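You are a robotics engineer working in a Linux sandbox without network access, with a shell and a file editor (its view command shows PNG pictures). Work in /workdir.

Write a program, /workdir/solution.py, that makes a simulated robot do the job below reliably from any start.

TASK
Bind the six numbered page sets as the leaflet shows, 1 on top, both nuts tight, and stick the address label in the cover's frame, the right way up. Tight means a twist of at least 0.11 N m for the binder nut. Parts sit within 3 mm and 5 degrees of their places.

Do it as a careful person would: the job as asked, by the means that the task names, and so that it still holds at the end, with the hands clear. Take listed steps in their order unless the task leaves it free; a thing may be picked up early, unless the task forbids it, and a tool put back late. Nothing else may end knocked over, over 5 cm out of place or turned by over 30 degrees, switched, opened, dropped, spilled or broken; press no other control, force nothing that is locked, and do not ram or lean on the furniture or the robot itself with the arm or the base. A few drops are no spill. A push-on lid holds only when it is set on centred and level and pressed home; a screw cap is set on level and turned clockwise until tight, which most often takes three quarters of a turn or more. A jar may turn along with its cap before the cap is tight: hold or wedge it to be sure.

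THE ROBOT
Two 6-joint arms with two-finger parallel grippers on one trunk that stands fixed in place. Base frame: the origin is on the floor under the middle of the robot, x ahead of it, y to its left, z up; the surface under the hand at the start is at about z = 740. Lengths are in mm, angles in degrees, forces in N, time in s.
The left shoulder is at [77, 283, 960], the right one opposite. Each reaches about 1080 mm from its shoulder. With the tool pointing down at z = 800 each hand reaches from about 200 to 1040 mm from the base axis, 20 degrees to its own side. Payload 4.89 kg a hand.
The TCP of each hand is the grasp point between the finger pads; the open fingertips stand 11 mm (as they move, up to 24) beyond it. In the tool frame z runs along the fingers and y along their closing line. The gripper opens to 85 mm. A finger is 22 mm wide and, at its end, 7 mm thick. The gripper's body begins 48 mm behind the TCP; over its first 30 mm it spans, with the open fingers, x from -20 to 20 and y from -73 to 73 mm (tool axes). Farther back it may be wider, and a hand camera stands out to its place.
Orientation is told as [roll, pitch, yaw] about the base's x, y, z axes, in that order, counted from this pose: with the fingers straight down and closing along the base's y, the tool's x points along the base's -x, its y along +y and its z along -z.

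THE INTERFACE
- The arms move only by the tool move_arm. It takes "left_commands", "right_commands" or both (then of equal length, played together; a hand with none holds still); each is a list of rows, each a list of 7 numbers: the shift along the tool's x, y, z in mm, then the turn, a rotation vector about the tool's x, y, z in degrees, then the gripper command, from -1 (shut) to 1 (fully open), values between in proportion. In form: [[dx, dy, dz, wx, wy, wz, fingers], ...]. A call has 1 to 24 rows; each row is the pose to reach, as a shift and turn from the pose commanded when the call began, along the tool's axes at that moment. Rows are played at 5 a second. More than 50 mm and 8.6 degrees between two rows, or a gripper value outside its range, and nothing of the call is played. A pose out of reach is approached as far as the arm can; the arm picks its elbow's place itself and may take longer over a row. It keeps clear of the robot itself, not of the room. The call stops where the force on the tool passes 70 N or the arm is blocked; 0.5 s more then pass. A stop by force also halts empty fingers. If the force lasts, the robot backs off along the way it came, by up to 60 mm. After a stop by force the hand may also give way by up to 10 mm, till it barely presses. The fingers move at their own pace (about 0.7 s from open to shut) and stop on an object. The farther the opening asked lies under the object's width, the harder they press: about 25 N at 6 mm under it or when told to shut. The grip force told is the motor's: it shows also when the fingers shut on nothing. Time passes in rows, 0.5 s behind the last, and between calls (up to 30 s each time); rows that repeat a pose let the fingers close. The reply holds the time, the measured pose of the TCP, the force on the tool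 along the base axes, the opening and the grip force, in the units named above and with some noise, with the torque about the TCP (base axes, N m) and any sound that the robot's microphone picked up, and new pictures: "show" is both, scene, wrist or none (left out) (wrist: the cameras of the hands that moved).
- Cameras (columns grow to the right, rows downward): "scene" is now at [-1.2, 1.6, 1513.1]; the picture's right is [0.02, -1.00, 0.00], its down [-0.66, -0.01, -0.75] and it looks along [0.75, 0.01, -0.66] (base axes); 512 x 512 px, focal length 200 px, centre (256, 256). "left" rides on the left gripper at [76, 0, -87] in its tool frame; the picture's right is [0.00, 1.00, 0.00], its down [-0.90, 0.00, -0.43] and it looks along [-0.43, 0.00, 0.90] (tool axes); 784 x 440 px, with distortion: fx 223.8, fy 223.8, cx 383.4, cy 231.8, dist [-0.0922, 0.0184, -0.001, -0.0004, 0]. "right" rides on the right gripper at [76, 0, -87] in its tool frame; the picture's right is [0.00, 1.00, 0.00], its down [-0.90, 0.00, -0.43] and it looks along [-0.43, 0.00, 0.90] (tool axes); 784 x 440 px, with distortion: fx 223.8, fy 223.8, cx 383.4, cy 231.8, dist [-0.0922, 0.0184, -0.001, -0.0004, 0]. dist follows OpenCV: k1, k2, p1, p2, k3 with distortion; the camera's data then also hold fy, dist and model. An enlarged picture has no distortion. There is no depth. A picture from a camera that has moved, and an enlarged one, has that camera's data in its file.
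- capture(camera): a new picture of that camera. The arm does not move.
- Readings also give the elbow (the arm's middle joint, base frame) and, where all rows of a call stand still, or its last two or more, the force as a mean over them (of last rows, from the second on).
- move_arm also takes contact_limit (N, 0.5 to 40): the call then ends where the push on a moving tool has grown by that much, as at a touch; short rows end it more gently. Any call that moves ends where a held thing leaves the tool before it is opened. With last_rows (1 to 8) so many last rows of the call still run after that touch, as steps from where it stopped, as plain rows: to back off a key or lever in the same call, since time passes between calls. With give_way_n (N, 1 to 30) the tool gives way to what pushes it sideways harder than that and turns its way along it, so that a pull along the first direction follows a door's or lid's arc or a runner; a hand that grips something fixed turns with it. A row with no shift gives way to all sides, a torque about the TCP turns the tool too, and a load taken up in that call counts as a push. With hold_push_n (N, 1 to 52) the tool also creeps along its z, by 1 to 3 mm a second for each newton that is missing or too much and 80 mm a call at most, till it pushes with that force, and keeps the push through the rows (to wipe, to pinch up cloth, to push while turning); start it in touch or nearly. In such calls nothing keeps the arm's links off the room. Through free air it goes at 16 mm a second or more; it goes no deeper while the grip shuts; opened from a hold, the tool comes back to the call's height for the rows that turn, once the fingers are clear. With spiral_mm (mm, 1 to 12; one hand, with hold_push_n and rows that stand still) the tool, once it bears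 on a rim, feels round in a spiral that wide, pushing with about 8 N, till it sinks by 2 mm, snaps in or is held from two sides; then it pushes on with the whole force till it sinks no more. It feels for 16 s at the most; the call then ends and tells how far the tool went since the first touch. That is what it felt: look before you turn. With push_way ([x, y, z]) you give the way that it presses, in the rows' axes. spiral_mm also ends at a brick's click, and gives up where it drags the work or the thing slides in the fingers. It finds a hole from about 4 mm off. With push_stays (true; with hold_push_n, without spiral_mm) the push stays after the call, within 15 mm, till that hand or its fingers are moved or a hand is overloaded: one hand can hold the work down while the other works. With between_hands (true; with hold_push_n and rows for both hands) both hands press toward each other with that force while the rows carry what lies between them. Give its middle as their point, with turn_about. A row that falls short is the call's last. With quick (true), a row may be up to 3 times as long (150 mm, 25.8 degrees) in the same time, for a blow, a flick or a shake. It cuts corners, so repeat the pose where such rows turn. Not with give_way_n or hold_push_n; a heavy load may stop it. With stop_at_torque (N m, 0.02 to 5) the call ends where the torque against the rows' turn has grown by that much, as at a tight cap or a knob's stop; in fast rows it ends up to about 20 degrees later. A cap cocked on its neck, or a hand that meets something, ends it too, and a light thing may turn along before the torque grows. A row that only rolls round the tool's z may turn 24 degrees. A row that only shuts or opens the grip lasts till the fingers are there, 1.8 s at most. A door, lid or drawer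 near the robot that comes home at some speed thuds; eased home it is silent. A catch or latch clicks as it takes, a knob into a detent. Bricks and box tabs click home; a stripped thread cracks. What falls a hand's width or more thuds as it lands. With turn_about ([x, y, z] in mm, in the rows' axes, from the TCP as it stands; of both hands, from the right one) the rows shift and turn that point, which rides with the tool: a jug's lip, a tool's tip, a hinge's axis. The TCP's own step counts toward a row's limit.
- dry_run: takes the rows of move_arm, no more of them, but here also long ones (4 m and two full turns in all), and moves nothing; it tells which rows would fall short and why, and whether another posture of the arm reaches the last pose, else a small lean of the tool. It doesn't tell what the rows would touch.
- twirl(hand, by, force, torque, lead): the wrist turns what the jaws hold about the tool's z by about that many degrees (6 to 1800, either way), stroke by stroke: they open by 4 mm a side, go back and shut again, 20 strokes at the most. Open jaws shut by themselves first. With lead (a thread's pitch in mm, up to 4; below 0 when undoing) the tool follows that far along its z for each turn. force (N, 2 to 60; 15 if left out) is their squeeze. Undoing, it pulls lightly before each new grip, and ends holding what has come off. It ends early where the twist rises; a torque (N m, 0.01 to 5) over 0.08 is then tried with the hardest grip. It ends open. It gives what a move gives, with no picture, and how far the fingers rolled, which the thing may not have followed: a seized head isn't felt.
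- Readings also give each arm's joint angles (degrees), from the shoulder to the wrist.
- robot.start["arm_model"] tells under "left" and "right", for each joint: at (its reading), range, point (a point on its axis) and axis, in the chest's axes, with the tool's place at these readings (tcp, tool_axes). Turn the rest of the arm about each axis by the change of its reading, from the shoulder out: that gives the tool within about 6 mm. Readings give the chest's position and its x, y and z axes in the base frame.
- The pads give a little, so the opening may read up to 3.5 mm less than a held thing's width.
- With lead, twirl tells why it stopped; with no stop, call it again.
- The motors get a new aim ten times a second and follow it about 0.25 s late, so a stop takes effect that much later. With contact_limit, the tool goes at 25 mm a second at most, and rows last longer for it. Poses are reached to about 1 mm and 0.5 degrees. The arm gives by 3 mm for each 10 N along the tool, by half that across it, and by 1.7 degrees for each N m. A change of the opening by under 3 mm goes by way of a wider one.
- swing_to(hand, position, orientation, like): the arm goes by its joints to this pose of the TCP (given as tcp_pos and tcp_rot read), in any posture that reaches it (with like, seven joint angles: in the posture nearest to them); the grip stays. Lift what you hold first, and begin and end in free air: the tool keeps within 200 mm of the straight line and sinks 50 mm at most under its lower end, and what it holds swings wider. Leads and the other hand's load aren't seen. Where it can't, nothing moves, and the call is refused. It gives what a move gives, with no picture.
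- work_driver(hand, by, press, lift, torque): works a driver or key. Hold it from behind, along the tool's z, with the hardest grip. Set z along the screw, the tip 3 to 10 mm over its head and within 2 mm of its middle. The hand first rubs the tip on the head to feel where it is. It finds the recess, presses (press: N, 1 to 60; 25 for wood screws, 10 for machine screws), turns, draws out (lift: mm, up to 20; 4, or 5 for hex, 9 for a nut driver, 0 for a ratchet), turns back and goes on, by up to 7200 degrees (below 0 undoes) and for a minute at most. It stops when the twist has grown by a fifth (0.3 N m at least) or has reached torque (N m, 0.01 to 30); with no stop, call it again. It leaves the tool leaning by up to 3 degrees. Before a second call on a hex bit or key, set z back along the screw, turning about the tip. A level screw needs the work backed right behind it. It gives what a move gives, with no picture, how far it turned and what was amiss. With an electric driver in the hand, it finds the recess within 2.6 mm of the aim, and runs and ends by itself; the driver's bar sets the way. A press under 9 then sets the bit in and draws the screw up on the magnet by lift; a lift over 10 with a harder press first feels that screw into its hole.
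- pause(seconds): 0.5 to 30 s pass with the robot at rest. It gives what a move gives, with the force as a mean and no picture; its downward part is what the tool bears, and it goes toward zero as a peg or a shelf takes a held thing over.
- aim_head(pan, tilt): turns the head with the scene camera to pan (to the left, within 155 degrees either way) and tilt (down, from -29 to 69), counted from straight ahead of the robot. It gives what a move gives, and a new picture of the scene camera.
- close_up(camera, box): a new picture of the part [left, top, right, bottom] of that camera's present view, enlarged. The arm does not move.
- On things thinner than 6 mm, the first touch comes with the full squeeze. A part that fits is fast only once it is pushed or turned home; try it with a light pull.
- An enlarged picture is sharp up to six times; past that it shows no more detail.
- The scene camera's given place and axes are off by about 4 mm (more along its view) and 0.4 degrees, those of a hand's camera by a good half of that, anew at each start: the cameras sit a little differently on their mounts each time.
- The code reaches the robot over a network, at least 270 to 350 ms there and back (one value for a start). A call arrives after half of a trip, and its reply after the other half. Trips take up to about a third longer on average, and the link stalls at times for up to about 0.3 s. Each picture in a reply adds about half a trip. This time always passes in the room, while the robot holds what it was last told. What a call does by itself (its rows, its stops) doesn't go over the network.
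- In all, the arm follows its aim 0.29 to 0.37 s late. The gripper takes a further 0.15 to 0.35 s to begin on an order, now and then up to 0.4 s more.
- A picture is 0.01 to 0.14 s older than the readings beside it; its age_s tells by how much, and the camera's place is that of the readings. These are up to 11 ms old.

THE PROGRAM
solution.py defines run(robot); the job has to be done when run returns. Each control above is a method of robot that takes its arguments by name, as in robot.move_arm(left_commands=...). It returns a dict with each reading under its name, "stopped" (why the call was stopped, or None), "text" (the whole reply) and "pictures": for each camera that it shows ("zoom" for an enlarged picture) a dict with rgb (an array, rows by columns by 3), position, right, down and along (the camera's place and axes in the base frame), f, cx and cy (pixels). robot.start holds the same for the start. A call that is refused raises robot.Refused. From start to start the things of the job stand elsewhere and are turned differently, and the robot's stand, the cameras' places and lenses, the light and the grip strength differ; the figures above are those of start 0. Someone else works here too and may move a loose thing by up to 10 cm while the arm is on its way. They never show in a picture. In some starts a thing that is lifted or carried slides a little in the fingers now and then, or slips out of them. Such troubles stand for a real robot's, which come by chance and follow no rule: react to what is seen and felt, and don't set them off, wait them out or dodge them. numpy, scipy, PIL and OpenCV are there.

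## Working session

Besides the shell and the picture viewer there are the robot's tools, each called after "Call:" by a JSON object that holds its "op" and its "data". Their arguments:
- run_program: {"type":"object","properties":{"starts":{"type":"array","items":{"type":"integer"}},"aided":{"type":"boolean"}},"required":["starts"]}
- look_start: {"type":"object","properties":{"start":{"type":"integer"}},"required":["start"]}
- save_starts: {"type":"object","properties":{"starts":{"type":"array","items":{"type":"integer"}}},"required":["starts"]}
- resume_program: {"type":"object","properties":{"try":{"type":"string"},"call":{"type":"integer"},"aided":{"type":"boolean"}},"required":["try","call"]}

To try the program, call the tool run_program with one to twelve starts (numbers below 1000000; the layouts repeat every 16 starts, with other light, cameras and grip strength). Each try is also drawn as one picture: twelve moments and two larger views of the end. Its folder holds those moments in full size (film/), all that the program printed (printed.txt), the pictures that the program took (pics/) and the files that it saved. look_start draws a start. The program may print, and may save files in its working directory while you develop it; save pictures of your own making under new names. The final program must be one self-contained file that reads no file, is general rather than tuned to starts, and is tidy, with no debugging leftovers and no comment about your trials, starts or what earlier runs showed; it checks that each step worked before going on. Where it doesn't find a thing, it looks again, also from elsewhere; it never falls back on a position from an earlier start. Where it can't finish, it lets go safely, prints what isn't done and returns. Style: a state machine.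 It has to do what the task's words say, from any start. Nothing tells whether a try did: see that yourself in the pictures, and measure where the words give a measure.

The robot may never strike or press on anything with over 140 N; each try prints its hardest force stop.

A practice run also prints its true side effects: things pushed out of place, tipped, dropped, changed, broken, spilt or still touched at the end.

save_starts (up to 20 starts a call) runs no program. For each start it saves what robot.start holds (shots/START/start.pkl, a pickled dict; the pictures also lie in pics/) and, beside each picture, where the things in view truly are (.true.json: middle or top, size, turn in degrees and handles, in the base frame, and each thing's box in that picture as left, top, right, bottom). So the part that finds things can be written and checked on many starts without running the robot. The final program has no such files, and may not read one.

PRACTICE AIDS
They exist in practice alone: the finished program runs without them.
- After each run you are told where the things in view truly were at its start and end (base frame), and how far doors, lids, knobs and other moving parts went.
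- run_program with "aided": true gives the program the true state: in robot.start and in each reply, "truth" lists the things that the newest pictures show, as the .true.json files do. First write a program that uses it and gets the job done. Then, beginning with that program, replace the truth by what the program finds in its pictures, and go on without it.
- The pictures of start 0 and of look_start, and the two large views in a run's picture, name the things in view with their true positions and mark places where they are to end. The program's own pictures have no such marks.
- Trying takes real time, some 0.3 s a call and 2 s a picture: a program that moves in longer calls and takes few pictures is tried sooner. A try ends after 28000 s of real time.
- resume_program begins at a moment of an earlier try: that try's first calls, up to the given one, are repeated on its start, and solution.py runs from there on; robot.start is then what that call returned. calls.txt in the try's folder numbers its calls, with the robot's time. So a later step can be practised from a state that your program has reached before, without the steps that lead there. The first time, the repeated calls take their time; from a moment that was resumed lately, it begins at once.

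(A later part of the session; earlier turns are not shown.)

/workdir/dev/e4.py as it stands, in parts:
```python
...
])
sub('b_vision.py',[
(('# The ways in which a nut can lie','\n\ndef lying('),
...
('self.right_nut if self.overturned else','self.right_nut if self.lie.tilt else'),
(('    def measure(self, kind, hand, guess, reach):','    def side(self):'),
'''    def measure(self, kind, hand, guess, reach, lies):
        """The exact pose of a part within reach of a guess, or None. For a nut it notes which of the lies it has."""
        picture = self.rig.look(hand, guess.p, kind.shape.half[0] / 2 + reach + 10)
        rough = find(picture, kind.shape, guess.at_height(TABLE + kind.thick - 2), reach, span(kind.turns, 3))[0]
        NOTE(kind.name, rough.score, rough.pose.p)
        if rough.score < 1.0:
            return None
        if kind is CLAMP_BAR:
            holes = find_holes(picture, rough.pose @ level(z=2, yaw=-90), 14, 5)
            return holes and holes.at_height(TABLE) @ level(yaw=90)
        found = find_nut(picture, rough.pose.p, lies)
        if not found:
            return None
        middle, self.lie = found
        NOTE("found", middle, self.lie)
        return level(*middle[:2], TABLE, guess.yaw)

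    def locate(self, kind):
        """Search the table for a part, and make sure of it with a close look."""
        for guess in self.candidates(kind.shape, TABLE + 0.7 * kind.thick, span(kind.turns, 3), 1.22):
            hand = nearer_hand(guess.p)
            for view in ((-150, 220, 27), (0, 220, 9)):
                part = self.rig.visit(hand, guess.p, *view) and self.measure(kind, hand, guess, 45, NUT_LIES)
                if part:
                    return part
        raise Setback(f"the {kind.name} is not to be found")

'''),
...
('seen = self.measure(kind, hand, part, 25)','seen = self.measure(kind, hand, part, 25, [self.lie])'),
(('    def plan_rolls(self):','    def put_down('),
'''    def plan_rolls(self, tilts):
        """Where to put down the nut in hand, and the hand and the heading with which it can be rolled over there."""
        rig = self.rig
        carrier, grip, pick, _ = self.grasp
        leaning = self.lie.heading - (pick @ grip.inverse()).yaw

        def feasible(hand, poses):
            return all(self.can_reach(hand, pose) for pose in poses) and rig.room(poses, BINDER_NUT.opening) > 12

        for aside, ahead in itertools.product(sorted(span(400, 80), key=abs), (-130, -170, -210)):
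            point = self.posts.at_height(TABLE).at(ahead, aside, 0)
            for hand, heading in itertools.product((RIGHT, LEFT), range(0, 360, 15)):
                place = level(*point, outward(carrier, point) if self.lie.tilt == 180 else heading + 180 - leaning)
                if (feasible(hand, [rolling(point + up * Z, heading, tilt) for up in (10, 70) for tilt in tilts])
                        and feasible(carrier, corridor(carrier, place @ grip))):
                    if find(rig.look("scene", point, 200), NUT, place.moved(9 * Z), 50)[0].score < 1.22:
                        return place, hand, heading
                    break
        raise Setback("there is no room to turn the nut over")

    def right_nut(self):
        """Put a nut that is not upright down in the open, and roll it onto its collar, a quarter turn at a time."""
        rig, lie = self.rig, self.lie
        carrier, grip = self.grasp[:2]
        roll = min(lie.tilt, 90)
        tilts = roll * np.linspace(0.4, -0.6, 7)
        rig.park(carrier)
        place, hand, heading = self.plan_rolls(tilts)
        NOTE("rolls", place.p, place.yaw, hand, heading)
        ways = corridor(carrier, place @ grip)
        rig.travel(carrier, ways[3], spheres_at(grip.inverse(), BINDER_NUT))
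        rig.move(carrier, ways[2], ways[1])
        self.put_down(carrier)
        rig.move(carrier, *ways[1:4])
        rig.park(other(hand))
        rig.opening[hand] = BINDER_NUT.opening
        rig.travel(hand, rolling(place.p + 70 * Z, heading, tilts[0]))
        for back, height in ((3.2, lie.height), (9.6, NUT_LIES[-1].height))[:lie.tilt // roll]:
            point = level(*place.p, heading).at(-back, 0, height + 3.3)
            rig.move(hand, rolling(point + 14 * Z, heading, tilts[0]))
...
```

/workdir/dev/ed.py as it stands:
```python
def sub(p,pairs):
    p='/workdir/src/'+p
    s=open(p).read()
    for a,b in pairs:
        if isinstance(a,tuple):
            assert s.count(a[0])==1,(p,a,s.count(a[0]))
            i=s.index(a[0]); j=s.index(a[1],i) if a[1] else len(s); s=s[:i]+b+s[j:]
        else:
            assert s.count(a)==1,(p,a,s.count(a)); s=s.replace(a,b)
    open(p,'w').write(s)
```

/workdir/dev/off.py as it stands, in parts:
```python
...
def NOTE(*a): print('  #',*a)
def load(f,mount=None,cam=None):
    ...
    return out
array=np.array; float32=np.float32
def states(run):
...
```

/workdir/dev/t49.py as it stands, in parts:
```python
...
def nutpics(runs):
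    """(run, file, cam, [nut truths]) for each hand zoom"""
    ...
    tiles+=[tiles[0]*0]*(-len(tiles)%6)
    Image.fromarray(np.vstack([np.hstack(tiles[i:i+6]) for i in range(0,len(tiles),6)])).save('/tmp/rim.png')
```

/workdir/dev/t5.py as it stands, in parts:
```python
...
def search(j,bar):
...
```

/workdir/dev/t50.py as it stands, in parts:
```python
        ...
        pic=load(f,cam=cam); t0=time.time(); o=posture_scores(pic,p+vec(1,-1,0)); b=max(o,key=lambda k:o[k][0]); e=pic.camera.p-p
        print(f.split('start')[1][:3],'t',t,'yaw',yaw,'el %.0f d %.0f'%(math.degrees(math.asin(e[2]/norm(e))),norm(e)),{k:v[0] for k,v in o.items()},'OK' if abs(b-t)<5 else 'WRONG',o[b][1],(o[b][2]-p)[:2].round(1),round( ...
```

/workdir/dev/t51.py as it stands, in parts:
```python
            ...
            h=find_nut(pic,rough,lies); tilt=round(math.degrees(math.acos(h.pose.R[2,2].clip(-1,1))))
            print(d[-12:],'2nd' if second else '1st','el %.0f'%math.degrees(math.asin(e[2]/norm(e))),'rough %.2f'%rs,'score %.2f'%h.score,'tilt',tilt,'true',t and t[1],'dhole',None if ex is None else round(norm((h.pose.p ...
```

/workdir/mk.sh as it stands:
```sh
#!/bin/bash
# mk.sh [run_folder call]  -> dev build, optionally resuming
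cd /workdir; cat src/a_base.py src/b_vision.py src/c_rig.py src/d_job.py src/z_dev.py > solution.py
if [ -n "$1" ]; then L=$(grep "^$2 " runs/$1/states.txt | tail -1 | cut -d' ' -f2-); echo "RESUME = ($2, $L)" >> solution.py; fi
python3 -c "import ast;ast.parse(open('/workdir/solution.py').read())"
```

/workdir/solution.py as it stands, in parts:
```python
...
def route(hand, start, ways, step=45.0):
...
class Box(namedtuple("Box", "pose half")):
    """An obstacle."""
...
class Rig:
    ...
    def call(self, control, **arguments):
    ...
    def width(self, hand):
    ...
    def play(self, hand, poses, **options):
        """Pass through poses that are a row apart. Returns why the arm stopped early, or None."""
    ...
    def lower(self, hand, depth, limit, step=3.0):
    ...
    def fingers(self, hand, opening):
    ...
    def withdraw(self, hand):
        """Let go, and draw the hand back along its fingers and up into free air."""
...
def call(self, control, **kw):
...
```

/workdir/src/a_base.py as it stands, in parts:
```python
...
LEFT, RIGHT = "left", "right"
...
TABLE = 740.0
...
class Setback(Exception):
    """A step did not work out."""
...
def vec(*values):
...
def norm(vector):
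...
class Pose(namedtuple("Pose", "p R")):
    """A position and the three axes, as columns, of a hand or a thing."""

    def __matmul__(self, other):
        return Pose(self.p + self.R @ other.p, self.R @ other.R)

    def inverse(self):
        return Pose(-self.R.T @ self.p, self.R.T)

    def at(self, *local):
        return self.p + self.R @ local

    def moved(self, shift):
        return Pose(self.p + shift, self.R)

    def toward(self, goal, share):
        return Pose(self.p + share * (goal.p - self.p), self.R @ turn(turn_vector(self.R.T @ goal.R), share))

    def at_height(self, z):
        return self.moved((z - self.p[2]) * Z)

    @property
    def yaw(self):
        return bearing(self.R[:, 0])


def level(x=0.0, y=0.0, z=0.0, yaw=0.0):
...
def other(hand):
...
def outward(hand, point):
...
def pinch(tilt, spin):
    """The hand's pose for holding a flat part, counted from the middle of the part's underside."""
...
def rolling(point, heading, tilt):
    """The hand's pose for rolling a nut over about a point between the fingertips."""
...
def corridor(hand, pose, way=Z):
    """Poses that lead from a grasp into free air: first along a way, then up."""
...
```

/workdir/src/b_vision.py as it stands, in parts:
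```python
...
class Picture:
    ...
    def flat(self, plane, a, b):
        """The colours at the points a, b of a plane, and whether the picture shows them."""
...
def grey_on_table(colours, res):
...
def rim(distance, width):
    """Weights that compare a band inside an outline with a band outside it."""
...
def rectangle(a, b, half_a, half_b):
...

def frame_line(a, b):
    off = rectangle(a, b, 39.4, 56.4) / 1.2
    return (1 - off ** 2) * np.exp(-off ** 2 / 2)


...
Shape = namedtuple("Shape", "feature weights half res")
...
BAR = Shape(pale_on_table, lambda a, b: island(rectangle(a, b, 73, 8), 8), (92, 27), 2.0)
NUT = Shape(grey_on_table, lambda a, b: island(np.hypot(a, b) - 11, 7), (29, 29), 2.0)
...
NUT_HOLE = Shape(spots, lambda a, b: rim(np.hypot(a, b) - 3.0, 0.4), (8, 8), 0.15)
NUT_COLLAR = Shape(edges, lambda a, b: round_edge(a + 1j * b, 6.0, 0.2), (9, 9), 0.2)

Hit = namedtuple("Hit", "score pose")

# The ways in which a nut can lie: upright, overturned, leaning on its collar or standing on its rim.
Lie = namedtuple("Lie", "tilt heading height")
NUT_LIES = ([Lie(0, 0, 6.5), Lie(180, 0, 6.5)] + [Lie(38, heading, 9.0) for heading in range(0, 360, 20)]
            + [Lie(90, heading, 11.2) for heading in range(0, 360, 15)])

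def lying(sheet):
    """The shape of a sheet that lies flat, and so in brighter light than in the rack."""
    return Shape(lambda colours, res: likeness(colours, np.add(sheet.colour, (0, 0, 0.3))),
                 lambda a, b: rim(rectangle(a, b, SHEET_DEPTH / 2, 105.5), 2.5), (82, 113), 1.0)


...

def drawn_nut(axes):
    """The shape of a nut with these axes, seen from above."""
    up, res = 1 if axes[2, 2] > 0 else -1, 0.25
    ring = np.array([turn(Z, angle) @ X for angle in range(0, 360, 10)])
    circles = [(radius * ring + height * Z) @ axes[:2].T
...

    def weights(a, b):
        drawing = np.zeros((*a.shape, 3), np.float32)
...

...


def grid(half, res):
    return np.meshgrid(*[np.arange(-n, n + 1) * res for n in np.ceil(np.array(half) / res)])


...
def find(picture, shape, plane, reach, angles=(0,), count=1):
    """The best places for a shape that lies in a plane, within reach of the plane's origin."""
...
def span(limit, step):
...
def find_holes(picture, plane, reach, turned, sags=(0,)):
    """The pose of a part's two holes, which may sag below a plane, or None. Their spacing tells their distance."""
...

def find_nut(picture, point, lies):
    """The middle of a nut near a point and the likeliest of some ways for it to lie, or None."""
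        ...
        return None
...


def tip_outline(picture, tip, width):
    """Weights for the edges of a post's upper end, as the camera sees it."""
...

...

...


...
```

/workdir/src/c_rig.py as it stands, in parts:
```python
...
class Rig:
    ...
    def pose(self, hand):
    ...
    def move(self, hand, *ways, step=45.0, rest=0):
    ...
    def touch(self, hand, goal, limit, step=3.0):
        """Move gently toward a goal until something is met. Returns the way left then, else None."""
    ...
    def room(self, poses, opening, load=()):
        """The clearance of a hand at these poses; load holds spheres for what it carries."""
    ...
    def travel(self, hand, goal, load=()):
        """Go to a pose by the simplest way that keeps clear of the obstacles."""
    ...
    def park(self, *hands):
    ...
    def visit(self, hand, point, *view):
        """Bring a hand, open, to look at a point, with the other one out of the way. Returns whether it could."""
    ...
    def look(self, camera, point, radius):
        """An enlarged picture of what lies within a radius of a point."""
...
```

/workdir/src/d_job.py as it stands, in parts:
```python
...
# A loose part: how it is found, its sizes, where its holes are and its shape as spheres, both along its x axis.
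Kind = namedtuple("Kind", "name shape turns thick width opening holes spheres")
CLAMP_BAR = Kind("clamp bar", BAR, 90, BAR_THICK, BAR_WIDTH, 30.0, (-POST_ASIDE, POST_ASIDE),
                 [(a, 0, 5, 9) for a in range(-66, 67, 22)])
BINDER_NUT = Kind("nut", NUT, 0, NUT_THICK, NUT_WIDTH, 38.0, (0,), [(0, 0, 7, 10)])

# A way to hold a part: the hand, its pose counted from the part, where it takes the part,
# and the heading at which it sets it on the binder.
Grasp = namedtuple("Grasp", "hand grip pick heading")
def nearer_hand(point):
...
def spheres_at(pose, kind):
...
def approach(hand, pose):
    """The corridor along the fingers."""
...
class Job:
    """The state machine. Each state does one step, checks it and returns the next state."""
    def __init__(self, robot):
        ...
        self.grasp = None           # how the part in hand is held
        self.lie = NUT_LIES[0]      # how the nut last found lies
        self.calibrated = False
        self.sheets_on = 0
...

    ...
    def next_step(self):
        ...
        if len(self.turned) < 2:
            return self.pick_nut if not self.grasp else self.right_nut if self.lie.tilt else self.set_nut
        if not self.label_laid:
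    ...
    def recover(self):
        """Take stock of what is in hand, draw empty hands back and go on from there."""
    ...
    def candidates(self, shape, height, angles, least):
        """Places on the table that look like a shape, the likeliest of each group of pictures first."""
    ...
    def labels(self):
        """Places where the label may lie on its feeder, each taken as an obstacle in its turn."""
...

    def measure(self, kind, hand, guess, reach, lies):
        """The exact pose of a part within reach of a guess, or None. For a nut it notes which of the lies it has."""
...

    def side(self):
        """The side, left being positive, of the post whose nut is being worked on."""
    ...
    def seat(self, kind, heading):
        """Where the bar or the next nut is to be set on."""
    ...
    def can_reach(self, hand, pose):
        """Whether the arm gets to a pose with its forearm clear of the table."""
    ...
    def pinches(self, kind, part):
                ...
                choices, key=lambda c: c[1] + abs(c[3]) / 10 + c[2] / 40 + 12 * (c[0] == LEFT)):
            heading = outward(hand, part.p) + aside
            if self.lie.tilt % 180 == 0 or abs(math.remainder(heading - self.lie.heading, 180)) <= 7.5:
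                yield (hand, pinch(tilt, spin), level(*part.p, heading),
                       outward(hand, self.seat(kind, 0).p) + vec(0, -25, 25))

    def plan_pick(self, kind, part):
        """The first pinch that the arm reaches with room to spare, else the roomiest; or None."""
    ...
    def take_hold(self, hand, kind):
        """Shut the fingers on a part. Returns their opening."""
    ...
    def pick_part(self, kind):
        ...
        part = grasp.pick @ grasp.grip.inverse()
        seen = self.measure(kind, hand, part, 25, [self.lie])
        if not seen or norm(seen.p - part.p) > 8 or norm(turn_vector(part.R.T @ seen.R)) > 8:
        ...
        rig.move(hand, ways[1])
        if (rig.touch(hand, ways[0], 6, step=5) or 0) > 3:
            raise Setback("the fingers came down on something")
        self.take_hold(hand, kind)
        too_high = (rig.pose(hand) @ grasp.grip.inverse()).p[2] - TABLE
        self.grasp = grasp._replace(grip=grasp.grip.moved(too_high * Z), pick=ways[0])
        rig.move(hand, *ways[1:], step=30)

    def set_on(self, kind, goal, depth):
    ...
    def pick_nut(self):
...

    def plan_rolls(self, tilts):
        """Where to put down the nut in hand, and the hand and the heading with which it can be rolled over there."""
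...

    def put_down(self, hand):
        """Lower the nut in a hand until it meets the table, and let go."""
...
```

```bash
cd /workdir; cat > dev/droplog.py <<'E'
import glob,re,sys
from collections import Counter
C=Counter()
for d in sorted(glob.glob('/workdir/runs/'+sys.argv[1]+'*')):
    L=open(d+'/log.txt').read().split('\n'); out=[]; last=None
    for i,l in enumerate(L):
        if '# DROPPED' in l:
            j=i
            while '# LANDED' not in L[j] and j<len(L)-1: j+=1
            T=[x for x in L[i-3:j] if 'T binder nut' in x]
            if T:
                m=re.search(r'\((.*)\) (\S+) (\d+)',T[-1]); t=int(m.group(3)); out.append('D%d'%t); C[round(t/10)*10]+=1
            else: out.append('D?')
        m=re.search(r'# lie Lie\(tilt=(\d+).*\) ([\d.-]+)',l)
        if m: out.append('%s/%.1f'%(m.group(1),float(m.group(2))))
        if 'RIGHTING' in l: out.append('R')
        if '# SETBACK' in l: out.append('['+l[17:45]+']')
        if '# drag' in l: out.append('DRAG')
    print(d[-3:],*out)
print(C)
E
python3 dev/droplog.py 046
```

```text
144 0/1.6 0/1.5 D0 0/1.6 0/1.6 D0 0/1.6 0/1.6 D180 180/1.5 180/1.7 R 0/1.6 0/1.5 D0 0/1.6 0/1.5 D0 0/1.5 0/1.5 D0 0/1.5 0/1.5 D90 0/1.7 0/1.6 D180 180/1.6 180/1.7 R 0/1.6 0/1.5 D90 90/0.8 90/0.7 [nut has been moved] 90/0.8 90/1.1 90/0.6 [nut has been moved] 90/0.8 90/1.0 90/0.6 [nut has been moved] 90/0.8 38/0.7 90/0.6 38/0.7 90/0.6 38/0.7 [nut is not to be found]
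147 0/1.7 0/1.6 D180 0/1.7 0/1.6 D0 0/1.7 0/1.6 D180 180/1.6 180/1.6 R 0/1.6 0/1.6 D90 90/0.6 0/0.6 90/0.7 90/0.6 90/0.7 90/0.7 [nut is not to be found] 90/0.6 0/0.6 90/0.7 90/0.6 90/0.7 90/0.7 [nut is not to be found] 38/0.6 90/0.6 90/0.7 90/0.7 90/0.7 90/0.7 [nut is not to be found] 90/0.6 90/0.6 90/0.7 90/0.6 90/0.7 90/0.6 [nut is not to be found]
148 0/1.7 0/1.6 D0 0/1.5 0/1.5 D0 0/1.6 0/1.6 D0 90/1.0 90/0.4 [nut has been moved] 90/1.0 90/0.4 [nut has been moved] 90/1.0 90/0.4 [nut has been moved] 90/1.0 90/0.4 [nut has been moved]
149 90/0.8 90/0.7 0/1.6 0/2.0 D180 180/1.6 180/1.8 R [nut is not between the finge] 180/1.6 180/1.8 R 0/1.6 0/1.6 D90 0/1.7 0/1.6 D0 0/1.6 0/1.6 [ped in row 7 (right hand): t] 90/0.8 90/0.6 90/0.9 90/0.6 [nut has been moved] 90/0.8 90/0.6 90/0.8 90/0.7 [nut has been moved]
153 0/1.6 0/1.5 D180 180/1.6 180/1.7 R [ped in row 5 (right hand): t] 0/1.6 0/1.6 D0 0/1.6 0/1.6 D0 0/1.5 0/1.5 [fingers came down on somethi] 0/1.5 0/1.5 [fingers came down on somethi] 0/1.5 0/1.5 [fingers came down on somethi]
155 0/1.6 0/1.7 D180 0/1.6 0/1.6 D0 0/1.6 0/1.7 D180 180/1.6 180/1.6 R 0/1.6 0/1.7 D0 0/1.6 0/1.8 D0 0/1.5 0/1.7 D180 180/1.6 180/1.8 R 0/1.6 0/1.8 D0 0/1.5 0/1.7 D0 0/1.6 0/1.7 D0 0/1.6 0/1.7 D90 90/0.7 0/0.6 90/0.8 90/0.4 [nut has been moved] 90/0.7 0/0.6 90/0.8 90/0.4 [nut has been moved] 90/0.7 90/0.6 90/0.8 90/0.4 [nut has been moved]
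158 0/1.6 0/1.7 D180 180/1.5 180/1.7 R 0/1.6 0/1.7 D0 0/1.6 0/1.7 D0 0/1.6 0/1.7 D0 0/1.6 0/1.7 D180 0/1.6 0/1.7 D180 180/1.5 180/1.7 R 0/1.6 0/1.8 D180 90/0.7 90/0.7 90/0.7 38/0.7 90/0.7 90/0.7 [nut is not to be found] 90/0.7 90/0.6 90/0.7 38/0.6 90/0.7 38/0.7 [nut is not to be found] 90/0.7 90/0.7 90/0.7 38/0.7 90/0.7 90/0.7 [nut is not to be found] 90/0.7 90/0.6 90/0.7 38/0.7 90/0.7 38/0.7 [nut is not to be found]
159 0/1.6 0/1.8 D180 0/1.6 [nut has been moved] 0/1.6 0/1.8 D180 180/1.4 180/1.7 R [ped in row 13 (right hand): ] 180/1.5 180/1.7 R [ped in row 3 (right hand): t] 180/1.5 180/1.7 [ped in row 7 (right hand): t]
Counter({0: 21, 180: 15, 90: 5})
```

```bash
cd /workdir; for s in 149 153 159; do echo == $s; grep -v 'T \(red\|or\|ye\|gr\|bl\|pu\|fr\|ad\|cl\|po\|la\|le\)' runs/046_start$s/log.txt | grep -B3 -A9 'w .*held thing left' | grep -v 'pause\|close_up\|==\|SETB' | cut -c1-140; done
```

```text
== 149
85 159.5 r 13 [667.8, -168.7, 825.4] [-0.3, -36.0, 119.9] F [-0.2, -0.7, 0.3] T [-0.01, 0.0, 0.0] w 37.9 0.0 
86 160.9 r 2 [668.4, -171.4, 779.2] [-0.3, -36.1, 120.3] F [-0.4, -0.4, -0.6] T [0.0, -0.01, 0.01] w 37.9 0.0 
87 162.9 r 5 [669.7, -171.9, 765.4] [-0.3, -36.0, 120.3] F [1.4, 0.0, 0.1] T [0.01, 0.04, -0.02] w 37.9 0.1 
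88 164.9 r 2 [669.7, -172.0, 765.8] [-0.3, -36.0, 120.3] F [-0.4, -0.7, 0.4] T [0.0, 0.02, -0.02] w 0.1 21.3 stopped in row 2 (right hand): 
      T binder nut (654.0, -145.0, 746.0) 153.0 180 [740.0, 753.0]
90 169.6 r 9 [681.5, -195.5, 871.5] [-0.3, -36.0, 120.3] F [0.4, -0.3, -0.1] T [0.02, 0.01, 0.0] w 0.1 21.4 
91 173.8 r 16 [559.5, -418.8, 1219.2] [0.1, -0.1, 0.2] F [0.5, -1.1, -0.3] T [0.04, -0.01, 0.0] w 0.1 21.0 
--
182 349.1 r 5 [650.9, -232.3, 764.6] [0.0, 0.3, 17.9] F [-0.4, 0.1, 0.7] T [-0.01, 0.01, 0.01] w 37.8 0.1 
183 350.9 r 2 [650.9, -232.3, 764.6] [0.0, 0.3, 17.4] F [0.1, -0.1, 0.2] T [0.05, 0.01, 0.01] w 22.0 25.5 
      T binder nut (652.0, -232.0, 747.0) 129.0 1 [740.0, 753.0]
184 353.6 r 7 [650.6, -232.3, 914.4] [-0.2, -0.1, 17.4] F [0.1, 1.1, 0.0] T [0.03, -0.01, 0.05] w 0.0 21.0 stopped in row 7 (right hand): th
      T binder nut (1218.0, -638.0, 40.0) 63.0 139 [25.0, 56.0]
      T binder nut (1156.0, -605.0, 6.0) -144.0 180 [0.0, 13.0]
186 358.2 r 9 [650.3, -231.5, 1030.2] [-0.2, -0.2, 17.4] F [0.3, -0.4, 1.1] T [-0.01, 0.01, 0.0] w 0.0 20.8 
187 360.9 r 8 [559.2, -419.7, 1220.1] [0.2, -0.4, 0.3] F [0.3, -0.2, -0.1] T [0.05, -0.03, -0.01] w 0.0 21.2 
== 153
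83 152.3 r 5 [755.2, -232.7, 765.9] [0.1, -36.2, -149.9] F [0.8, 0.2, 1.1] T [0.01, 0.0, -0.02] w 38.5 0.0 
84 154.3 r 2 [755.3, -232.8, 766.0] [0.1, -36.1, -149.9] F [-0.6, -0.4, -0.1] T [0.02, -0.01, 0.0] w 23.7 40.4 
      T binder nut (744.0, -239.0, 747.0) 172.0 180 [740.0, 753.0]
85 156.0 r 13 [752.8, -235.7, 797.5] [-0.3, -25.1, -150.2] F [-0.6, -0.7, 1.0] T [0.08, -0.03, -0.04] w 0.0 30.3 stopped in row 5 (right han
      T binder nut (739.0, -289.0, 746.0) -80.0 0 [740.0, 753.0]
87 160.6 r 9 [769.5, -224.9, 907.3] [-0.2, -25.1, -150.2] F [0.2, 0.0, 0.4] T [-0.01, 0.0, 0.01] w 0.0 30.1 
88 165.4 r 19 [559.8, -418.7, 1220.7] [-0.1, -0.2, 0.2] F [0.2, -0.2, -0.3] T [-0.02, -0.01, 0.0] w 0.0 31.0 
== 159
122 225.6 r 5 [671.9, -278.1, 770.6] [-0.1, -36.2, 120.1] F [0.1, 0.3, 0.2] T [-0.05, 0.0, 0.0] w 38.4 0.0 
123 227.4 r 2 [671.9, -278.2, 770.6] [-0.1, -36.2, 120.1] F [-0.2, -0.1, 0.1] T [-0.04, -0.01, 0.01] w 22.7 27.7 
      T binder nut (666.0, -269.0, 752.0) 28.0 90 [736.0, 768.0]
124 231.0 r 13 [660.2, -255.7, 797.6] [0.1, 46.9, 120.0] F [-0.3, 0.0, -0.1] T [-0.05, 0.0, 0.0] w 0.0 22.6 stopped in row 13 (right hand): 
      T binder nut (636.0, -236.0, 746.0) 127.0 180 [740.0, 753.0]
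126 235.4 r 8 [645.0, -228.6, 899.0] [0.1, 46.5, 120.0] F [0.8, 0.2, -1.2] T [-0.04, -0.03, 0.04] w 0.0 22.7 
127 239.7 r 16 [561.5, -421.2, 1218.8] [0.2, 0.0, 0.0] F [0.7, -0.4, -0.7] T [0.0, 0.0, -0.01] w 0.0 22.4 
--
153 290.2 r 5 [706.6, -354.0, 765.1] [0.1, -36.1, 105.0] F [0.7, 0.4, -0.3] T [-0.01, -0.03, 0.0] w 38.5 0.1 
154 292.2 r 2 [707.0, -354.3, 766.4] [0.0, -36.2, 105.2] F [-0.7, 0.1, 3.6] T [0.05, -0.02, 0.03] w 22.5 27.8 
      T binder nut (703.0, -339.0, 747.0) 114.0 179 [740.0, 754.0]
155 293.6 r 13 [707.0, -353.5, 786.7] [-0.3, -35.0, 105.3] F [0.6, 0.6, -0.9] T [0.0, -0.01, 0.01] w 0.0 21.5 stopped in row 3 (right hand):
      T binder nut (701.0, -331.0, 746.0) 79.0 180 [740.0, 753.0]
157 298.0 r 8 [714.7, -377.8, 894.6] [-0.5, -35.2, 105.4] F [-0.3, 0.5, -1.0] T [-0.04, -0.03, 0.01] w 0.0 20.5 
158 301.8 r 14 [561.6, -419.7, 1219.4] [0.1, 0.0, 0.1] F [0.1, 0.5, -1.4] T [0.0, 0.0, 0.01] w 0.0 21.5 
--
171 323.3 r 5 [701.0, -329.0, 764.7] [-0.3, 0.0, 7.9] F [0.7, 0.5, 0.1] T [0.03, 0.04, 0.0] w 38.3 0.1 
172 325.1 r 2 [701.0, -329.0, 764.6] [-0.3, 0.0, 7.9] F [-0.2, 1.0, 0.5] T [0.02, -0.01, -0.01] w 22.3 27.5 
      T binder nut (701.0, -329.0, 747.0) 77.0 180 [740.0, 753.0]
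173 327.6 r 7 [700.6, -332.2, 900.0] [0.2, 0.0, 7.9] F [0.7, 0.5, 0.0] T [0.04, -0.03, 0.03] w 0.0 22.2 stopped in row 7 (right hand): the h
      T binder nut (707.0, -331.0, 746.0) 76.0 180 [740.0, 753.0]
175 332.0 r 8 [701.5, -332.7, 1015.4] [0.2, -0.1, 7.9] F [0.1, -0.5, 0.8] T [-0.03, 0.0, 0.02] w 0.0 22.5 
```

```bash
cd /workdir/dev; cat > t54.py <<'E'
from t49 import *
import pickle
tiles=[]; data=[]
for d in sorted(glob.glob('/workdir/runs/046*')):
    run=d.split('/')[-1]; mount=states(run)[-1][3]['mount']; seen=set()
    for run,f,cam,nuts in nutpics([run]):
        if cam=='scene': continue
        for p,yaw,t in nuts:
            if 20<t<160 and 745<p[2]<753:
                c=json.load(open(f.replace('.png','.json'))); key=(tuple(p),tuple(np.round(vec(*c['position'])/30)))
                if key in seen or c['f']<500: continue
                seen.add(key)
                pic=load(f,mount[cam],cam); c,sh=pic.flat(level(*p),*grid((25,25),0.25)); e=pic.camera.p-p
                if sh.all() and norm(e)<260:
                    im=(np.exp(c+4.4)-10).clip(0,255).astype(np.uint8).copy(); data.append((f,mount[cam].p,mount[cam].R,cam,p,yaw))
                    g=((grey_on_table(c,0)+1)*127).clip(0,255).astype(np.uint8)
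                    cv2.putText(im,f'{run[-3:]} y{yaw:.0f} el{math.degrees(math.asin(e[2]/norm(e))):.0f} d{norm(e):.0f}',(2,12),0,0.4,(255,255,0)); tiles.append(np.vstack([im,np.dstack([g]*3)])[::1,::1])
print(len(tiles)); tiles=tiles[:16]; pickle.dump(data,open('/tmp/rim.pkl','wb'))
tiles+=[tiles[0]*0]*(-len(tiles)%8)
Image.fromarray(np.vstack([np.hstack(tiles[i:i+8]) for i in range(0,len(tiles),8)])).save('/tmp/rim.png')
E
timeout 300 python3 t54.py
```

```text
4
```

View /tmp/rim.png

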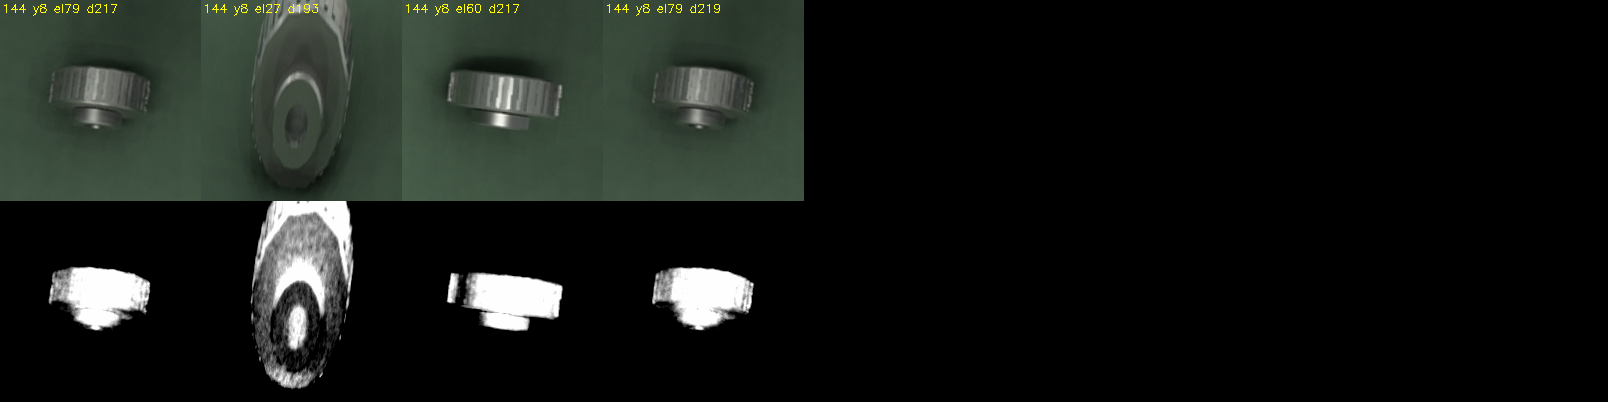

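```bash
cd /workdir/dev; cp ../src/b_vision.py b_vision_drawn.py; cp ../src/d_job.py d_job_drawn.py; cat > e5.py <<'E'
from ed import sub
sub('b_vision.py',[
(('\n# The ways in which a nut can lie','\n\ndef lying('),''),
(('def drawn_nut(axes):','def grid('),''),
('''def frame_line(''','''def nut_profile(a, b):
    return rim(np.minimum(rectangle(a - 2, b, 4.5, 11.5), rectangle(a + 2.5, b, 4, 5.5)), 2)


def frame_line('''),
('''0.2), (9, 9), 0.2)
''','''0.2), (9, 9), 0.2)
NUT_ON_RIM = Shape(grey_on_table, nut_profile, (12, 17), 0.5)
'''),
(('def find_nut(','def tip_outline('),
'''def find_nut(picture, top):
    """How far a nut is tilted (0, 90 or 180), and its pose with x along a level axis; or None."""
    NOTE("nut scores", *[find(picture, shape, top.moved(rise * Z), 7, angles)[0].score for shape, rise, angles in ((NUT_COLLAR, 0, (0,)), (NUT_HOLE, 0, (0,)), (NUT_ON_RIM, 4, span(180, 10)))])
    for tilt, shape, rise, angles, least in ((180, NUT_COLLAR, 0, (0,), 1.3), (0, NUT_HOLE, 0, (0,), 0.45),
                                             (90, NUT_ON_RIM, 4, span(180, 10), 1.1)):
        hit = find(picture, shape, top.moved(rise * Z), 7, angles)[0]
        if hit.score > least:
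            return tilt, hit.pose
    return None


'''),
])
E
python3 e5.py
cat > t55.py <<'E'
from t51 import *
import pickle
def sc(pic,top): return [round(find(pic,s,top.moved(r*Z),7,a)[0].score,2) for s,r,a in ((NUT_COLLAR,0,(0,)),(NUT_HOLE,0,(0,)),(NUT_ON_RIM,4,span(180,10)))]
from t49 import nutpics
R=[]
for d in sorted(glob.glob('/workdir/runs/'+sys.argv[1])):
    run=d.split('/')[-1]; mount=states(run)[-1][3]['mount']; seen=set()
    for run,f,cam,nuts in nutpics([run]):
        if cam=='scene': continue
        c=json.load(open(f.replace('.png','.json')))
        for p,yaw,t in nuts:
            l=np.array([c['right'],c['down'],c['along']])@(p-c['position']); u=vec(c['cx'],c['cy'])+c['f']*l[:2]/l[2]
            key=(tuple(p),tuple(np.round(vec(*c['position'])/30)))
            if 745<p[2]<753 and norm(l)<330 and (u>60).all() and (u<(724,380)).all() and key not in seen and (c['f']>400 or t==90):
                seen.add(key); pic=load(f,mount[cam],cam); e=pic.camera.p-p
                rough=find(pic,NUT,level(*p[:2],751),6)[0]
                if rough.score>0.3: print(run[-3:],t,'el %.0f d %.0f'%(math.degrees(math.asin(e[2]/norm(e))),norm(e)),'rough %.2f'%rough.score,*sc(pic,rough.pose.at_height(753)),flush=True)
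E
(timeout 500 python3 t55.py '045*' > /tmp/a.txt & timeout 500 python3 t55.py '046*' > /tmp/b.txt; wait); python3 - <<'E'
import numpy as np
R=[l.split() for f in('/tmp/a.txt','/tmp/b.txt') for l in open(f)]
for t in (0,180):
  for lo,hi in((70,90),(45,70),(0,45)):
    G=np.array([[float(v) for v in r[7:11]] for r in R if abs(int(r[1])-t)<5 and lo<=int(r[3])<hi and float(r[7])>1.2])
    if len(G): print(t,lo,len(G),'rough,collar,hole,rim min',G.min(0),'med',np.median(G,0),'max',G.max(0))
for r in R:
    if 5<int(r[1])<175: print(*r)
E
```

```text
0 70 41 rough,collar,hole,rim min [1.75 0.42 0.77 1.31] med [1.93 0.5  0.91 1.36] max [2.   0.59 0.95 1.43]
0 45 35 rough,collar,hole,rim min [1.51 0.46 0.73 1.27] med [1.93 0.5  0.93 1.35] max [2.   0.59 0.96 1.46]
0 0 4 rough,collar,hole,rim min [1.25 0.52 0.74 0.89] med [1.885 0.545 0.825 1.39 ] max [1.98 0.59 0.89 1.46]
180 70 11 rough,collar,hole,rim min [1.29 1.63 0.52 1.32] med [1.49 1.96 0.69 1.36] max [1.94 2.13 0.75 1.4 ]
180 45 12 rough,collar,hole,rim min [1.65 1.66 0.24 1.32] med [1.845 2.16  0.295 1.44 ] max [1.9  2.55 0.46 1.49]
130 38 el 75 d 263 rough 1.66 0.66 0.8 1.34
131 90 el 62 d 222 rough 1.28 0.71 0.25 1.83
131 90 el 54 d 323 rough 1.12 1.15 0.29 1.49
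132 90 el 65 d 288 rough 1.38 0.87 0.26 1.62
139 90 el 55 d 301 rough 1.41 0.7 0.25 1.5Traceback (most recent call last):
  File "/workdir/dev/t55.py", line 7, in <module>
    run=d.split('/')[-1]; mount=states(run)[-1][3]['mount']; seen=set()
                                ~~~~~~^^^^^
  File "/workdir/dev/off.py", line 21, in states
    return [(int(l.split(' ',1)[0]),*eval(__import__('re').sub(r'<function .*? at 0x[0-9a-f]+>','None',l.split(' ',1)[1]))) for l in open(f'/workdir/runs/{run}/states.txt')]
                                     ~~~~^^^^^^^^^^^^^^^^^^^^^^^^^^^^^^^^^^^^^^^^^^^^^^^^^^^^^^^^^^^^^^^^^^^^^^^^^^^^^^^^^
  File "<string>", line 1, in <module>
NameError: name 'Lie' is not defined
```

```bash
cd /workdir/dev; sed -i 's/^array=np.array; float32=np.float32/array=np.array; float32=np.float32; Lie=lambda **k:k/' off.py
cat > e6.py <<'E'
from ed import sub
sub('b_vision.py',[('span(180, 10), 1.1)','span(180, 10), 1.45)')])
sub('d_job.py',[
('''
# A way to hold a part''','''ROLL_TILTS = range(36, -55, -15)    # the hand's tilts as it rolls a nut by a quarter turn

# A way to hold a part'''),
('''        self.lie = NUT_LIES[0]      # how the nut last found lies
''','''        self.nut_tilt = 0           # of the nut last seen: 0 if upright, 90 on its rim, 180 if overturned
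'''),
('self.right_nut if self.lie.tilt else','self.right_nut if self.nut_tilt else'),
(('    def measure(self, kind, hand, guess, reach, lies):','    def side(self):'),
'''    def measure(self, kind, hand, guess, reach):
        """The exact pose of a part within reach of a guess, or None."""
        picture = self.rig.look(hand, guess.p, kind.shape.half[0] / 2 + reach + 10)
        rough = find(picture, kind.shape, guess.at_height(TABLE + kind.thick - 2), reach, span(kind.turns, 3))[0]
        NOTE(kind.name, rough.score, rough.pose.p)
        if rough.score < 1.0:
            return None
        if kind is CLAMP_BAR:
            holes = find_holes(picture, rough.pose @ level(z=2, yaw=-90), 14, 5)
            return holes and holes.at_height(TABLE) @ level(yaw=90)
        found = find_nut(picture, rough.pose @ level(z=2))
        if not found:
            return None
        self.nut_tilt, nut = found
        NOTE("found", self.nut_tilt, nut.p, nut.yaw)
        return nut.at_height(TABLE)

    def locate(self, kind):
        """Search the table for a part, and make sure of it with a close look."""
        for guess in self.candidates(kind.shape, TABLE + 0.7 * kind.thick, span(kind.turns, 3), kind.least):
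            hand = nearer_hand(guess.p)
            for view in ((-150, 220, 27), (0, 220, 9)):
                part = self.rig.visit(hand, guess.p, *view) and self.measure(kind, hand, guess, 45)
                if part:
                    return part
        raise Setback(f"the {kind.name} is not to be found")

'''),
('"name shape turns thick','"name shape least turns thick'),
('"clamp bar", BAR, 90,','"clamp bar", BAR, 1.22, 90,'),
('"nut", NUT, 0,','"nut", NUT, 1.0, 0,'),
('''            if self.lie.tilt % 180 == 0 or abs(math.remainder(heading - self.lie.heading, 180)) <= 7.5:
                yield (hand, pinch(tilt, spin), level(*part.p, heading),
                       outward(hand, self.seat(kind, 0).p) + vec(0, -25, 25))
''','''            if self.nut_tilt != 90 or abs(math.remainder(heading - part.yaw, 360)) <= 7.5:
                yield (hand, pinch(tilt, spin), level(*part.p, heading),
                       outward(hand, self.seat(kind, 0).p) + vec(0, -25, 25))
'''),
])
E
python3 e6.py; cat > t56.py <<'E'
from t49 import *
for d in sorted(glob.glob('/workdir/runs/04[56]*')):
    run=d.split('/')[-1]; S=states(run)[-1][3]; seen=Counter()
    for run,f,cam,nuts in nutpics([run]):
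        if cam!='scene': continue
        c=json.load(open(f.replace('.png','.json')))
        for p,yaw,t in nuts:
            l=np.array([c['right'],c['down'],c['along']])@(p-c['position']); u=vec(c['cx'],c['cy'])+c['f']*l[:2]/l[2]
            if t==90 and 745<p[2]<753 and (u>20).all() and (u<492).all() and seen[tuple(p)]<2:
                seen[tuple(p)]+=1; pic=load(f); print(run[-3:],p,yaw,round(find(pic,NUT,level(*p[:2],749),20)[0].score,2))
E
timeout 300 python3 t56.py
```

```text
131 [629. -97. 751.] -115.0 0.91
131 [629. -97. 751.] -115.0 0.89
132 [ 654. -180.  751.] -167.0 0.87
132 [ 654. -180.  751.] -167.0 0.82
139 [ 894. -272.  751.] 74.0 1.39
139 [ 894. -272.  751.] 74.0 1.32
144 [ 850. -216.  751.] -176.0 1.59
144 [ 850. -216.  751.] -176.0 1.53
144 [ 826. -357.  751.] 8.0 1.62
144 [ 826. -357.  751.] 8.0 1.61
147 [ 667. -176.  751.] 19.0 1.33
147 [ 667. -176.  751.] 19.0 1.42
149 [765. -33. 751.] -104.0 1.02
149 [765. -33. 751.] -104.0 0.98
155 [ 702. -127.  751.] 160.0 1.41
155 [ 702. -127.  751.] 160.0 1.39
```

```bash
cd /workdir/dev; cat > e7.py <<'E'
from ed import sub
sub('d_job.py',[
('"nut", NUT, 1.0, 0,','"nut", NUT, 1.05, 0,'),
(('            heading = outward(hand, part.p) + aside\n','    def plan_pick('),
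'''            askew = outward(hand, part.p) + aside - part.yaw
            if self.nut_tilt != 90 or abs(math.remainder(askew, 180)) <= 7.5:
                yield (hand, level(yaw=askew) @ pinch(tilt, spin), part,
                       outward(hand, self.seat(kind, 0).p) - askew + vec(0, -25, 25))

'''),
('seen = self.measure(kind, hand, part, 25, [self.lie])','seen = part if self.nut_tilt == 90 else self.measure(kind, hand, part, 25)'),
(('    def plan_rolls(self, tilts):','    def put_down('),
'''    def plan_rolls(self):
        """Where to put down the nut in hand, and the hand and the heading with which it can be rolled over there."""
        rig = self.rig
        carrier, grip, pick, _ = self.grasp

        def feasible(hand, poses):
            return all(self.can_reach(hand, pose) for pose in poses) and rig.room(poses, BINDER_NUT.opening) > 12

        for aside, ahead in itertools.product(sorted(span(400, 80), key=abs), (-130, -170, -210)):
            point = self.posts.at_height(TABLE).at(ahead, aside, 0)
            for hand, heading in itertools.product((RIGHT, LEFT), range(0, 360, 15)):
                place = level(*point, heading + 180 if self.nut_tilt == 90 else (pick @ grip.inverse()).yaw)
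                if (feasible(hand, [rolling(point + up * Z, heading, tilt) for up in (10, 70) for tilt in ROLL_TILTS])
                        and feasible(carrier, corridor(carrier, place @ grip))):
                    if find(rig.look("scene", point, 200), NUT, place.moved(9 * Z), 50)[0].score < BINDER_NUT.least:
                        return place, hand, heading
                    break
        raise Setback("there is no room to turn the nut over")

    def right_nut(self):
        """Put a nut that is not upright down in the open, and roll it onto its collar, a quarter turn at a time."""
        rig = self.rig
        carrier, grip = self.grasp[:2]
        rig.park(carrier)
        place, hand, heading = self.plan_rolls()
        NOTE("rolls", place.p, place.yaw, hand, heading)
        ways = corridor(carrier, place @ grip)
        rig.travel(carrier, ways[3], spheres_at(grip.inverse(), BINDER_NUT))
        rig.move(carrier, ways[2], ways[1])
        self.put_down(carrier)
        rig.move(carrier, *ways[1:4])
        rig.park(other(hand))
        rig.opening[hand] = BINDER_NUT.opening
        rig.travel(hand, rolling(place.p + 70 * Z, heading, ROLL_TILTS[0]))
        for back, height in ((3, 14.5),) if self.nut_tilt == 90 else ((0, 10), (6.5, 14.5)):
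            point = level(*place.p, heading).at(-back, 0, height)
            rig.move(hand, rolling(point + 14 * Z, heading, ROLL_TILTS[0]))
            rig.touch(hand, rolling(point, heading, ROLL_TILTS[0]), 5)
            self.take_hold(hand, BINDER_NUT)
            rig.move(hand, *[rolling(point + 30 * Z, heading, tilt) for tilt in ROLL_TILTS])
            self.put_down(hand)
            rig.move(hand, *[rolling(point + 60 * Z, heading, tilt) for tilt in ROLL_TILTS[::-1]])
        return self.pick_nut

'''),
])
E
python3 e7.py; cd ..; grep -v 'T \(red\|or\|ye\|gr\|bl\|pu\|fr\|ad\|cl\|po\|la\|le\)' runs/046_start149/log.txt | sed -n '/^7[0-9] 1[2-5]/,/^88 /p' | cut -c1-150 | head -30; grep -B14 -m1 'came down' runs/046_start153/log.txt | cut -c1-150;  grep 'T clamp' runs/046_start153/log.txt
```

```text
70 128.2 r 19 [659.8, -72.8, 915.6] [-0.1, 0.1, 30.1] F [-0.3, 0.1, -0.1] T [0.01, -0.02, -0.01] w 38.2 0.1 
71 130.1 r 4 [659.1, -73.6, 818.5] [-0.1, 0.1, 30.1] F [1.2, -0.1, 0.0] T [0.02, 0.01, 0.01] w 38.2 0.0 
72 131.4 pause 
73 131.4 close_up right [659.0, -73.7, 818.4] [-0.1, 0.1, 30.0]
   # nut 1.889 [658.47 -73.51 751.  ]
   # lie Lie(tilt=180, heading=0, height=6.5) 1.807
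   # found [659.25 -73.14 746.5 ] Lie(tilt=180, heading=0, height=6.5)
74 133.2 r 1 [659.1, -73.6, 783.4] [-0.1, 0.2, 30.0] F [-0.8, 0.6, 0.2] T [-0.04, -0.01, 0.01] w 38.2 0.0 
75 135.0 r 4 [659.7, -73.6, 765.0] [-0.1, 0.1, 30.0] F [0.1, 0.2, -0.7] T [-0.02, 0.04, 0.0] w 38.2 0.0 
76 136.9 r 2 [659.7, -73.7, 765.0] [-0.1, 0.1, 30.0] F [-0.3, -0.4, 0.2] T [-0.01, -0.01, 0.01] w 23.9 26.1 
      T binder nut (660.0, -73.0, 747.0) 162.0 180 [740.0, 753.0]
77 139.3 r 7 [659.9, -73.9, 917.6] [-0.1, 0.1, 30.0] F [0.3, 0.1, -0.1] T [0.04, 0.0, -0.01] w 23.9 26.0 
      T binder nut (660.0, -74.0, 899.0) 162.0 180 [892.0, 906.0]
   # RIGHTING
78 142.8 r 12 [559.3, -420.0, 1216.5] [0.1, 0.0, 0.2] F [-0.3, 0.3, -0.2] T [-0.03, 0.03, 0.02] w 23.9 25.7 
      T binder nut (560.0, -420.0, 1198.0) 132.0 180 [1191.0, 1204.0]
79 142.8 close_up scene
   # rolls [ 662.12 -160.15  740.  ] 23.343 right 120
80 147.9 r 12 [663.6, -162.7, 872.2] [0.0, 0.0, 23.4] F [-0.3, 0.1, -0.7] T [0.01, 0.0, 0.0] w 23.9 26.4 
      T binder nut (664.0, -162.0, 854.0) 156.0 180 [847.0, 860.0]
81 149.6 r 3 [662.6, -159.4, 783.3] [0.1, -0.1, 23.4] F [-0.2, -1.0, -0.3] T [0.06, 0.0, 0.0] w 23.9 25.7 
      T binder nut (663.0, -159.0, 765.0) 156.0 180 [758.0, 772.0]
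82 152.2 r 14 [663.0, -158.1, 764.9] [0.1, -0.1, 23.4] F [-0.1, -0.3, 1.4] T [0.0, -0.01, 0.0] w 23.9 25.9 stopped in row 9 (right hand): the force on
      T binder nut (664.0, -158.0, 747.0) 156.0 180 [740.0, 753.0]
83 154.0 r 2 [662.9, -158.1, 764.9] [0.1, -0.1, 23.4] F [-0.1, 0.9, 0.1] T [0.01, 0.0, -0.02] w 37.9 0.1 
      T binder nut (664.0, -158.0, 746.0) 156.0 180 [740.0, 753.0]
84 155.8 r 4 [662.2, -159.0, 870.5] [0.1, -0.1, 23.4] F [-0.5, 0.2, 0.5] T [-0.01, -0.02, -0.01] w 37.9 0.1 
85 159.5 r 13 [667.8, -168.7, 825.4] [-0.3, -36.0, 119.9] F [-0.2, -0.7, 0.3] T [-0.01, 0.0, 0.0] w 37.9 0.0 
86 160.9 r 2 [668.4, -171.4, 779.2] [-0.3, -36.1, 120.3] F [-0.4, -0.4, -0.6] T [0.0, -0.01, 0.01] w 37.9 0.0 
87 162.9 r 5 [669.7, -171.9, 765.4] [-0.3, -36.0, 120.3] F [1.4, 0.0, 0.1] T [0.01, 0.04, -0.02] w 37.9 0.1 
   # nut 1.859 [ 751.15 -397.14  751.  ]
   # lie Lie(tilt=0, heading=0, height=6.5) 1.475
   # collar 0.358
   # found [ 751.06 -396.06  746.5 ] Lie(tilt=0, heading=0, height=6.5)
136 247.5 r 19 [751.2, -395.7, 915.5] [0.1, 0.2, 2.1] F [0.0, -0.2, -0.7] T [-0.03, 0.01, 0.01] w 37.6 0.1 
137 249.2 r 4 [749.8, -396.2, 821.0] [0.1, 0.3, 1.9] F [-0.1, -0.1, 0.1] T [-0.03, 0.03, 0.02] w 37.6 0.0 
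138 250.6 pause 
139 250.6 close_up right [749.9, -395.9, 820.6] [0.1, 0.2, 1.9]
   # nut 1.839 [ 751.02 -397.41  751.  ]
   # lie Lie(tilt=0, heading=0, height=6.5) 1.475
   # found [ 750.14 -396.5   746.5 ] Lie(tilt=0, heading=0, height=6.5)
140 252.3 r 1 [750.3, -396.7, 785.6] [0.1, 0.3, 1.9] F [-0.7, -0.3, 0.2] T [0.0, 0.01, 0.02] w 37.6 0.2 
141 254.3 r 5 [750.8, -397.1, 775.1] [0.2, -0.3, 1.9] F [-0.2, 0.2, 1.9] T [0.02, -0.01, -0.02] w 37.6 0.6 stopped in row 5 (right hand): the force on
      T binder nut (758.0, -366.0, 746.0) 85.0 180 [740.0, 753.0]
!! SETBACK pick_nut the fingers came down on something
      T clamp bar (712.0, -232.0, 744.0) 72.0 0 [740.0, 749.0]
      T clamp bar (711.0, -231.0, 744.0) 71.0 0 [740.0, 749.0]
```

```bash
cd /workdir/dev; cat > e8.py <<'E'
from ed import sub
sub('d_job.py',[
('''        if (rig.touch(hand, ways[0], 6, step=5) or 0) > 3:
            raise Setback("the fingers came down on something")
        self.take_hold(hand, kind)
''','''        if (rig.touch(hand, ways[0], 6, step=5) or 0) > 3:
            for name, side in FINGER_MARKS.items():
                rig.obstacles[name] = Box(ways[0] @ level(0, side * (kind.opening / 2 + 6), 20), vec(11, 4, 4))
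            raise Setback("the fingers came down on something")
        self.take_hold(hand, kind)
        rig.obstacles = {name: box for name, box in rig.obstacles.items() if name not in FINGER_MARKS}
'''),
('''as it rolls a nut by a quarter turn
''','''as it rolls a nut by a quarter turn
FINGER_MARKS = {"under one finger": -1, "under the other finger": 1}    # where a pinch met an unseen thing
'''),
])
E
python3 e8.py; cd ..; cat > dev/exp_grip.py <<'E'

def pick_sheet(self):
    rig = self.rig; K = BINDER_NUT
    if hasattr(self, 'did'): return None
    self.did = True; self.sheets_on = 7; self.bar_on = True
    next(self.labels()); self.labels = lambda: iter([level()])
    home = self.posts.at_height(TABLE).at(-150, -230, 0); n = 0; part = None; bad = 0
    while rig.now['time'] < 620 and bad < 3:
        try:
            if part is None:
                part = self.locate(K)
                if self.nut_tilt == 90:
                    self.pick_nut(); NOTE('RIGHTING'); self.right_nut(); part = None; continue
            g = self.plan_pick(K, part)
            if not g: return None
            hand = g.hand; ways = approach(hand, g.pick); rig.opening[hand] = K.opening
            if norm(rig.pose(hand).p - g.pick.p) > 70: rig.travel(hand, ways[2])
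            rig.move(hand, ways[1]); rig.touch(hand, ways[0], 6, step=10)
            w = self.take_hold(hand, K); n += 1
            if n % 2: rig.fingers(hand, w - 1.5)
            NOTE('GRIP', n % 2, w, rig.now[hand + '_finger_force'], rig.width(hand), part.p)
            p0 = part.p; part = None
            stopped = rig.play(hand, route(hand, rig.aim[hand], ways[1:], 30) + [ways[4].moved(vec(k, 0, 0)) for k in (10, 20, 10, 0)])
            if stopped or abs(rig.width(hand) - w) > 1.2:
                rig.call('pause', seconds=1.5); NOTE('SLIP', n % 2, rig.pose(hand).p, rig.width(hand), bool(stopped)); rig.look(hand, p0, 150); NOTE('LANDED')
                if not stopped and rig.width(hand) > 21: rig.lower(hand, 200, 3, step=10)
                rig.fingers(hand, K.opening); rig.withdraw(hand); continue
            rig.move(hand, ways[2], ways[0].moved(6 * Z)); rig.lower(hand, 12, 3); rig.fingers(hand, K.opening); rig.move(hand, ways[1])
            part = level(*p0)
        except Setback as e:
            bad += 'found' in str(e); part = None; NOTE('SETBACK', str(e)); self.grasp = None; self.recover()
    return None
Job.pick_sheet = pick_sheet
E
./mk.sh; cat dev/exp_grip.py >> solution.py; grep -l 'held thing left' runs/0[34]*/log.txt
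```

```text
runs/035_start14/log.txt
runs/035_start5/log.txt
runs/037_start12/log.txt
runs/037_start25/log.txt
runs/037_start5/log.txt
runs/039_start49/log.txt
runs/039_start50/log.txt
runs/041_start65/log.txt
runs/046_start149/log.txt
runs/046_start153/log.txt
runs/046_start159/log.txt
```

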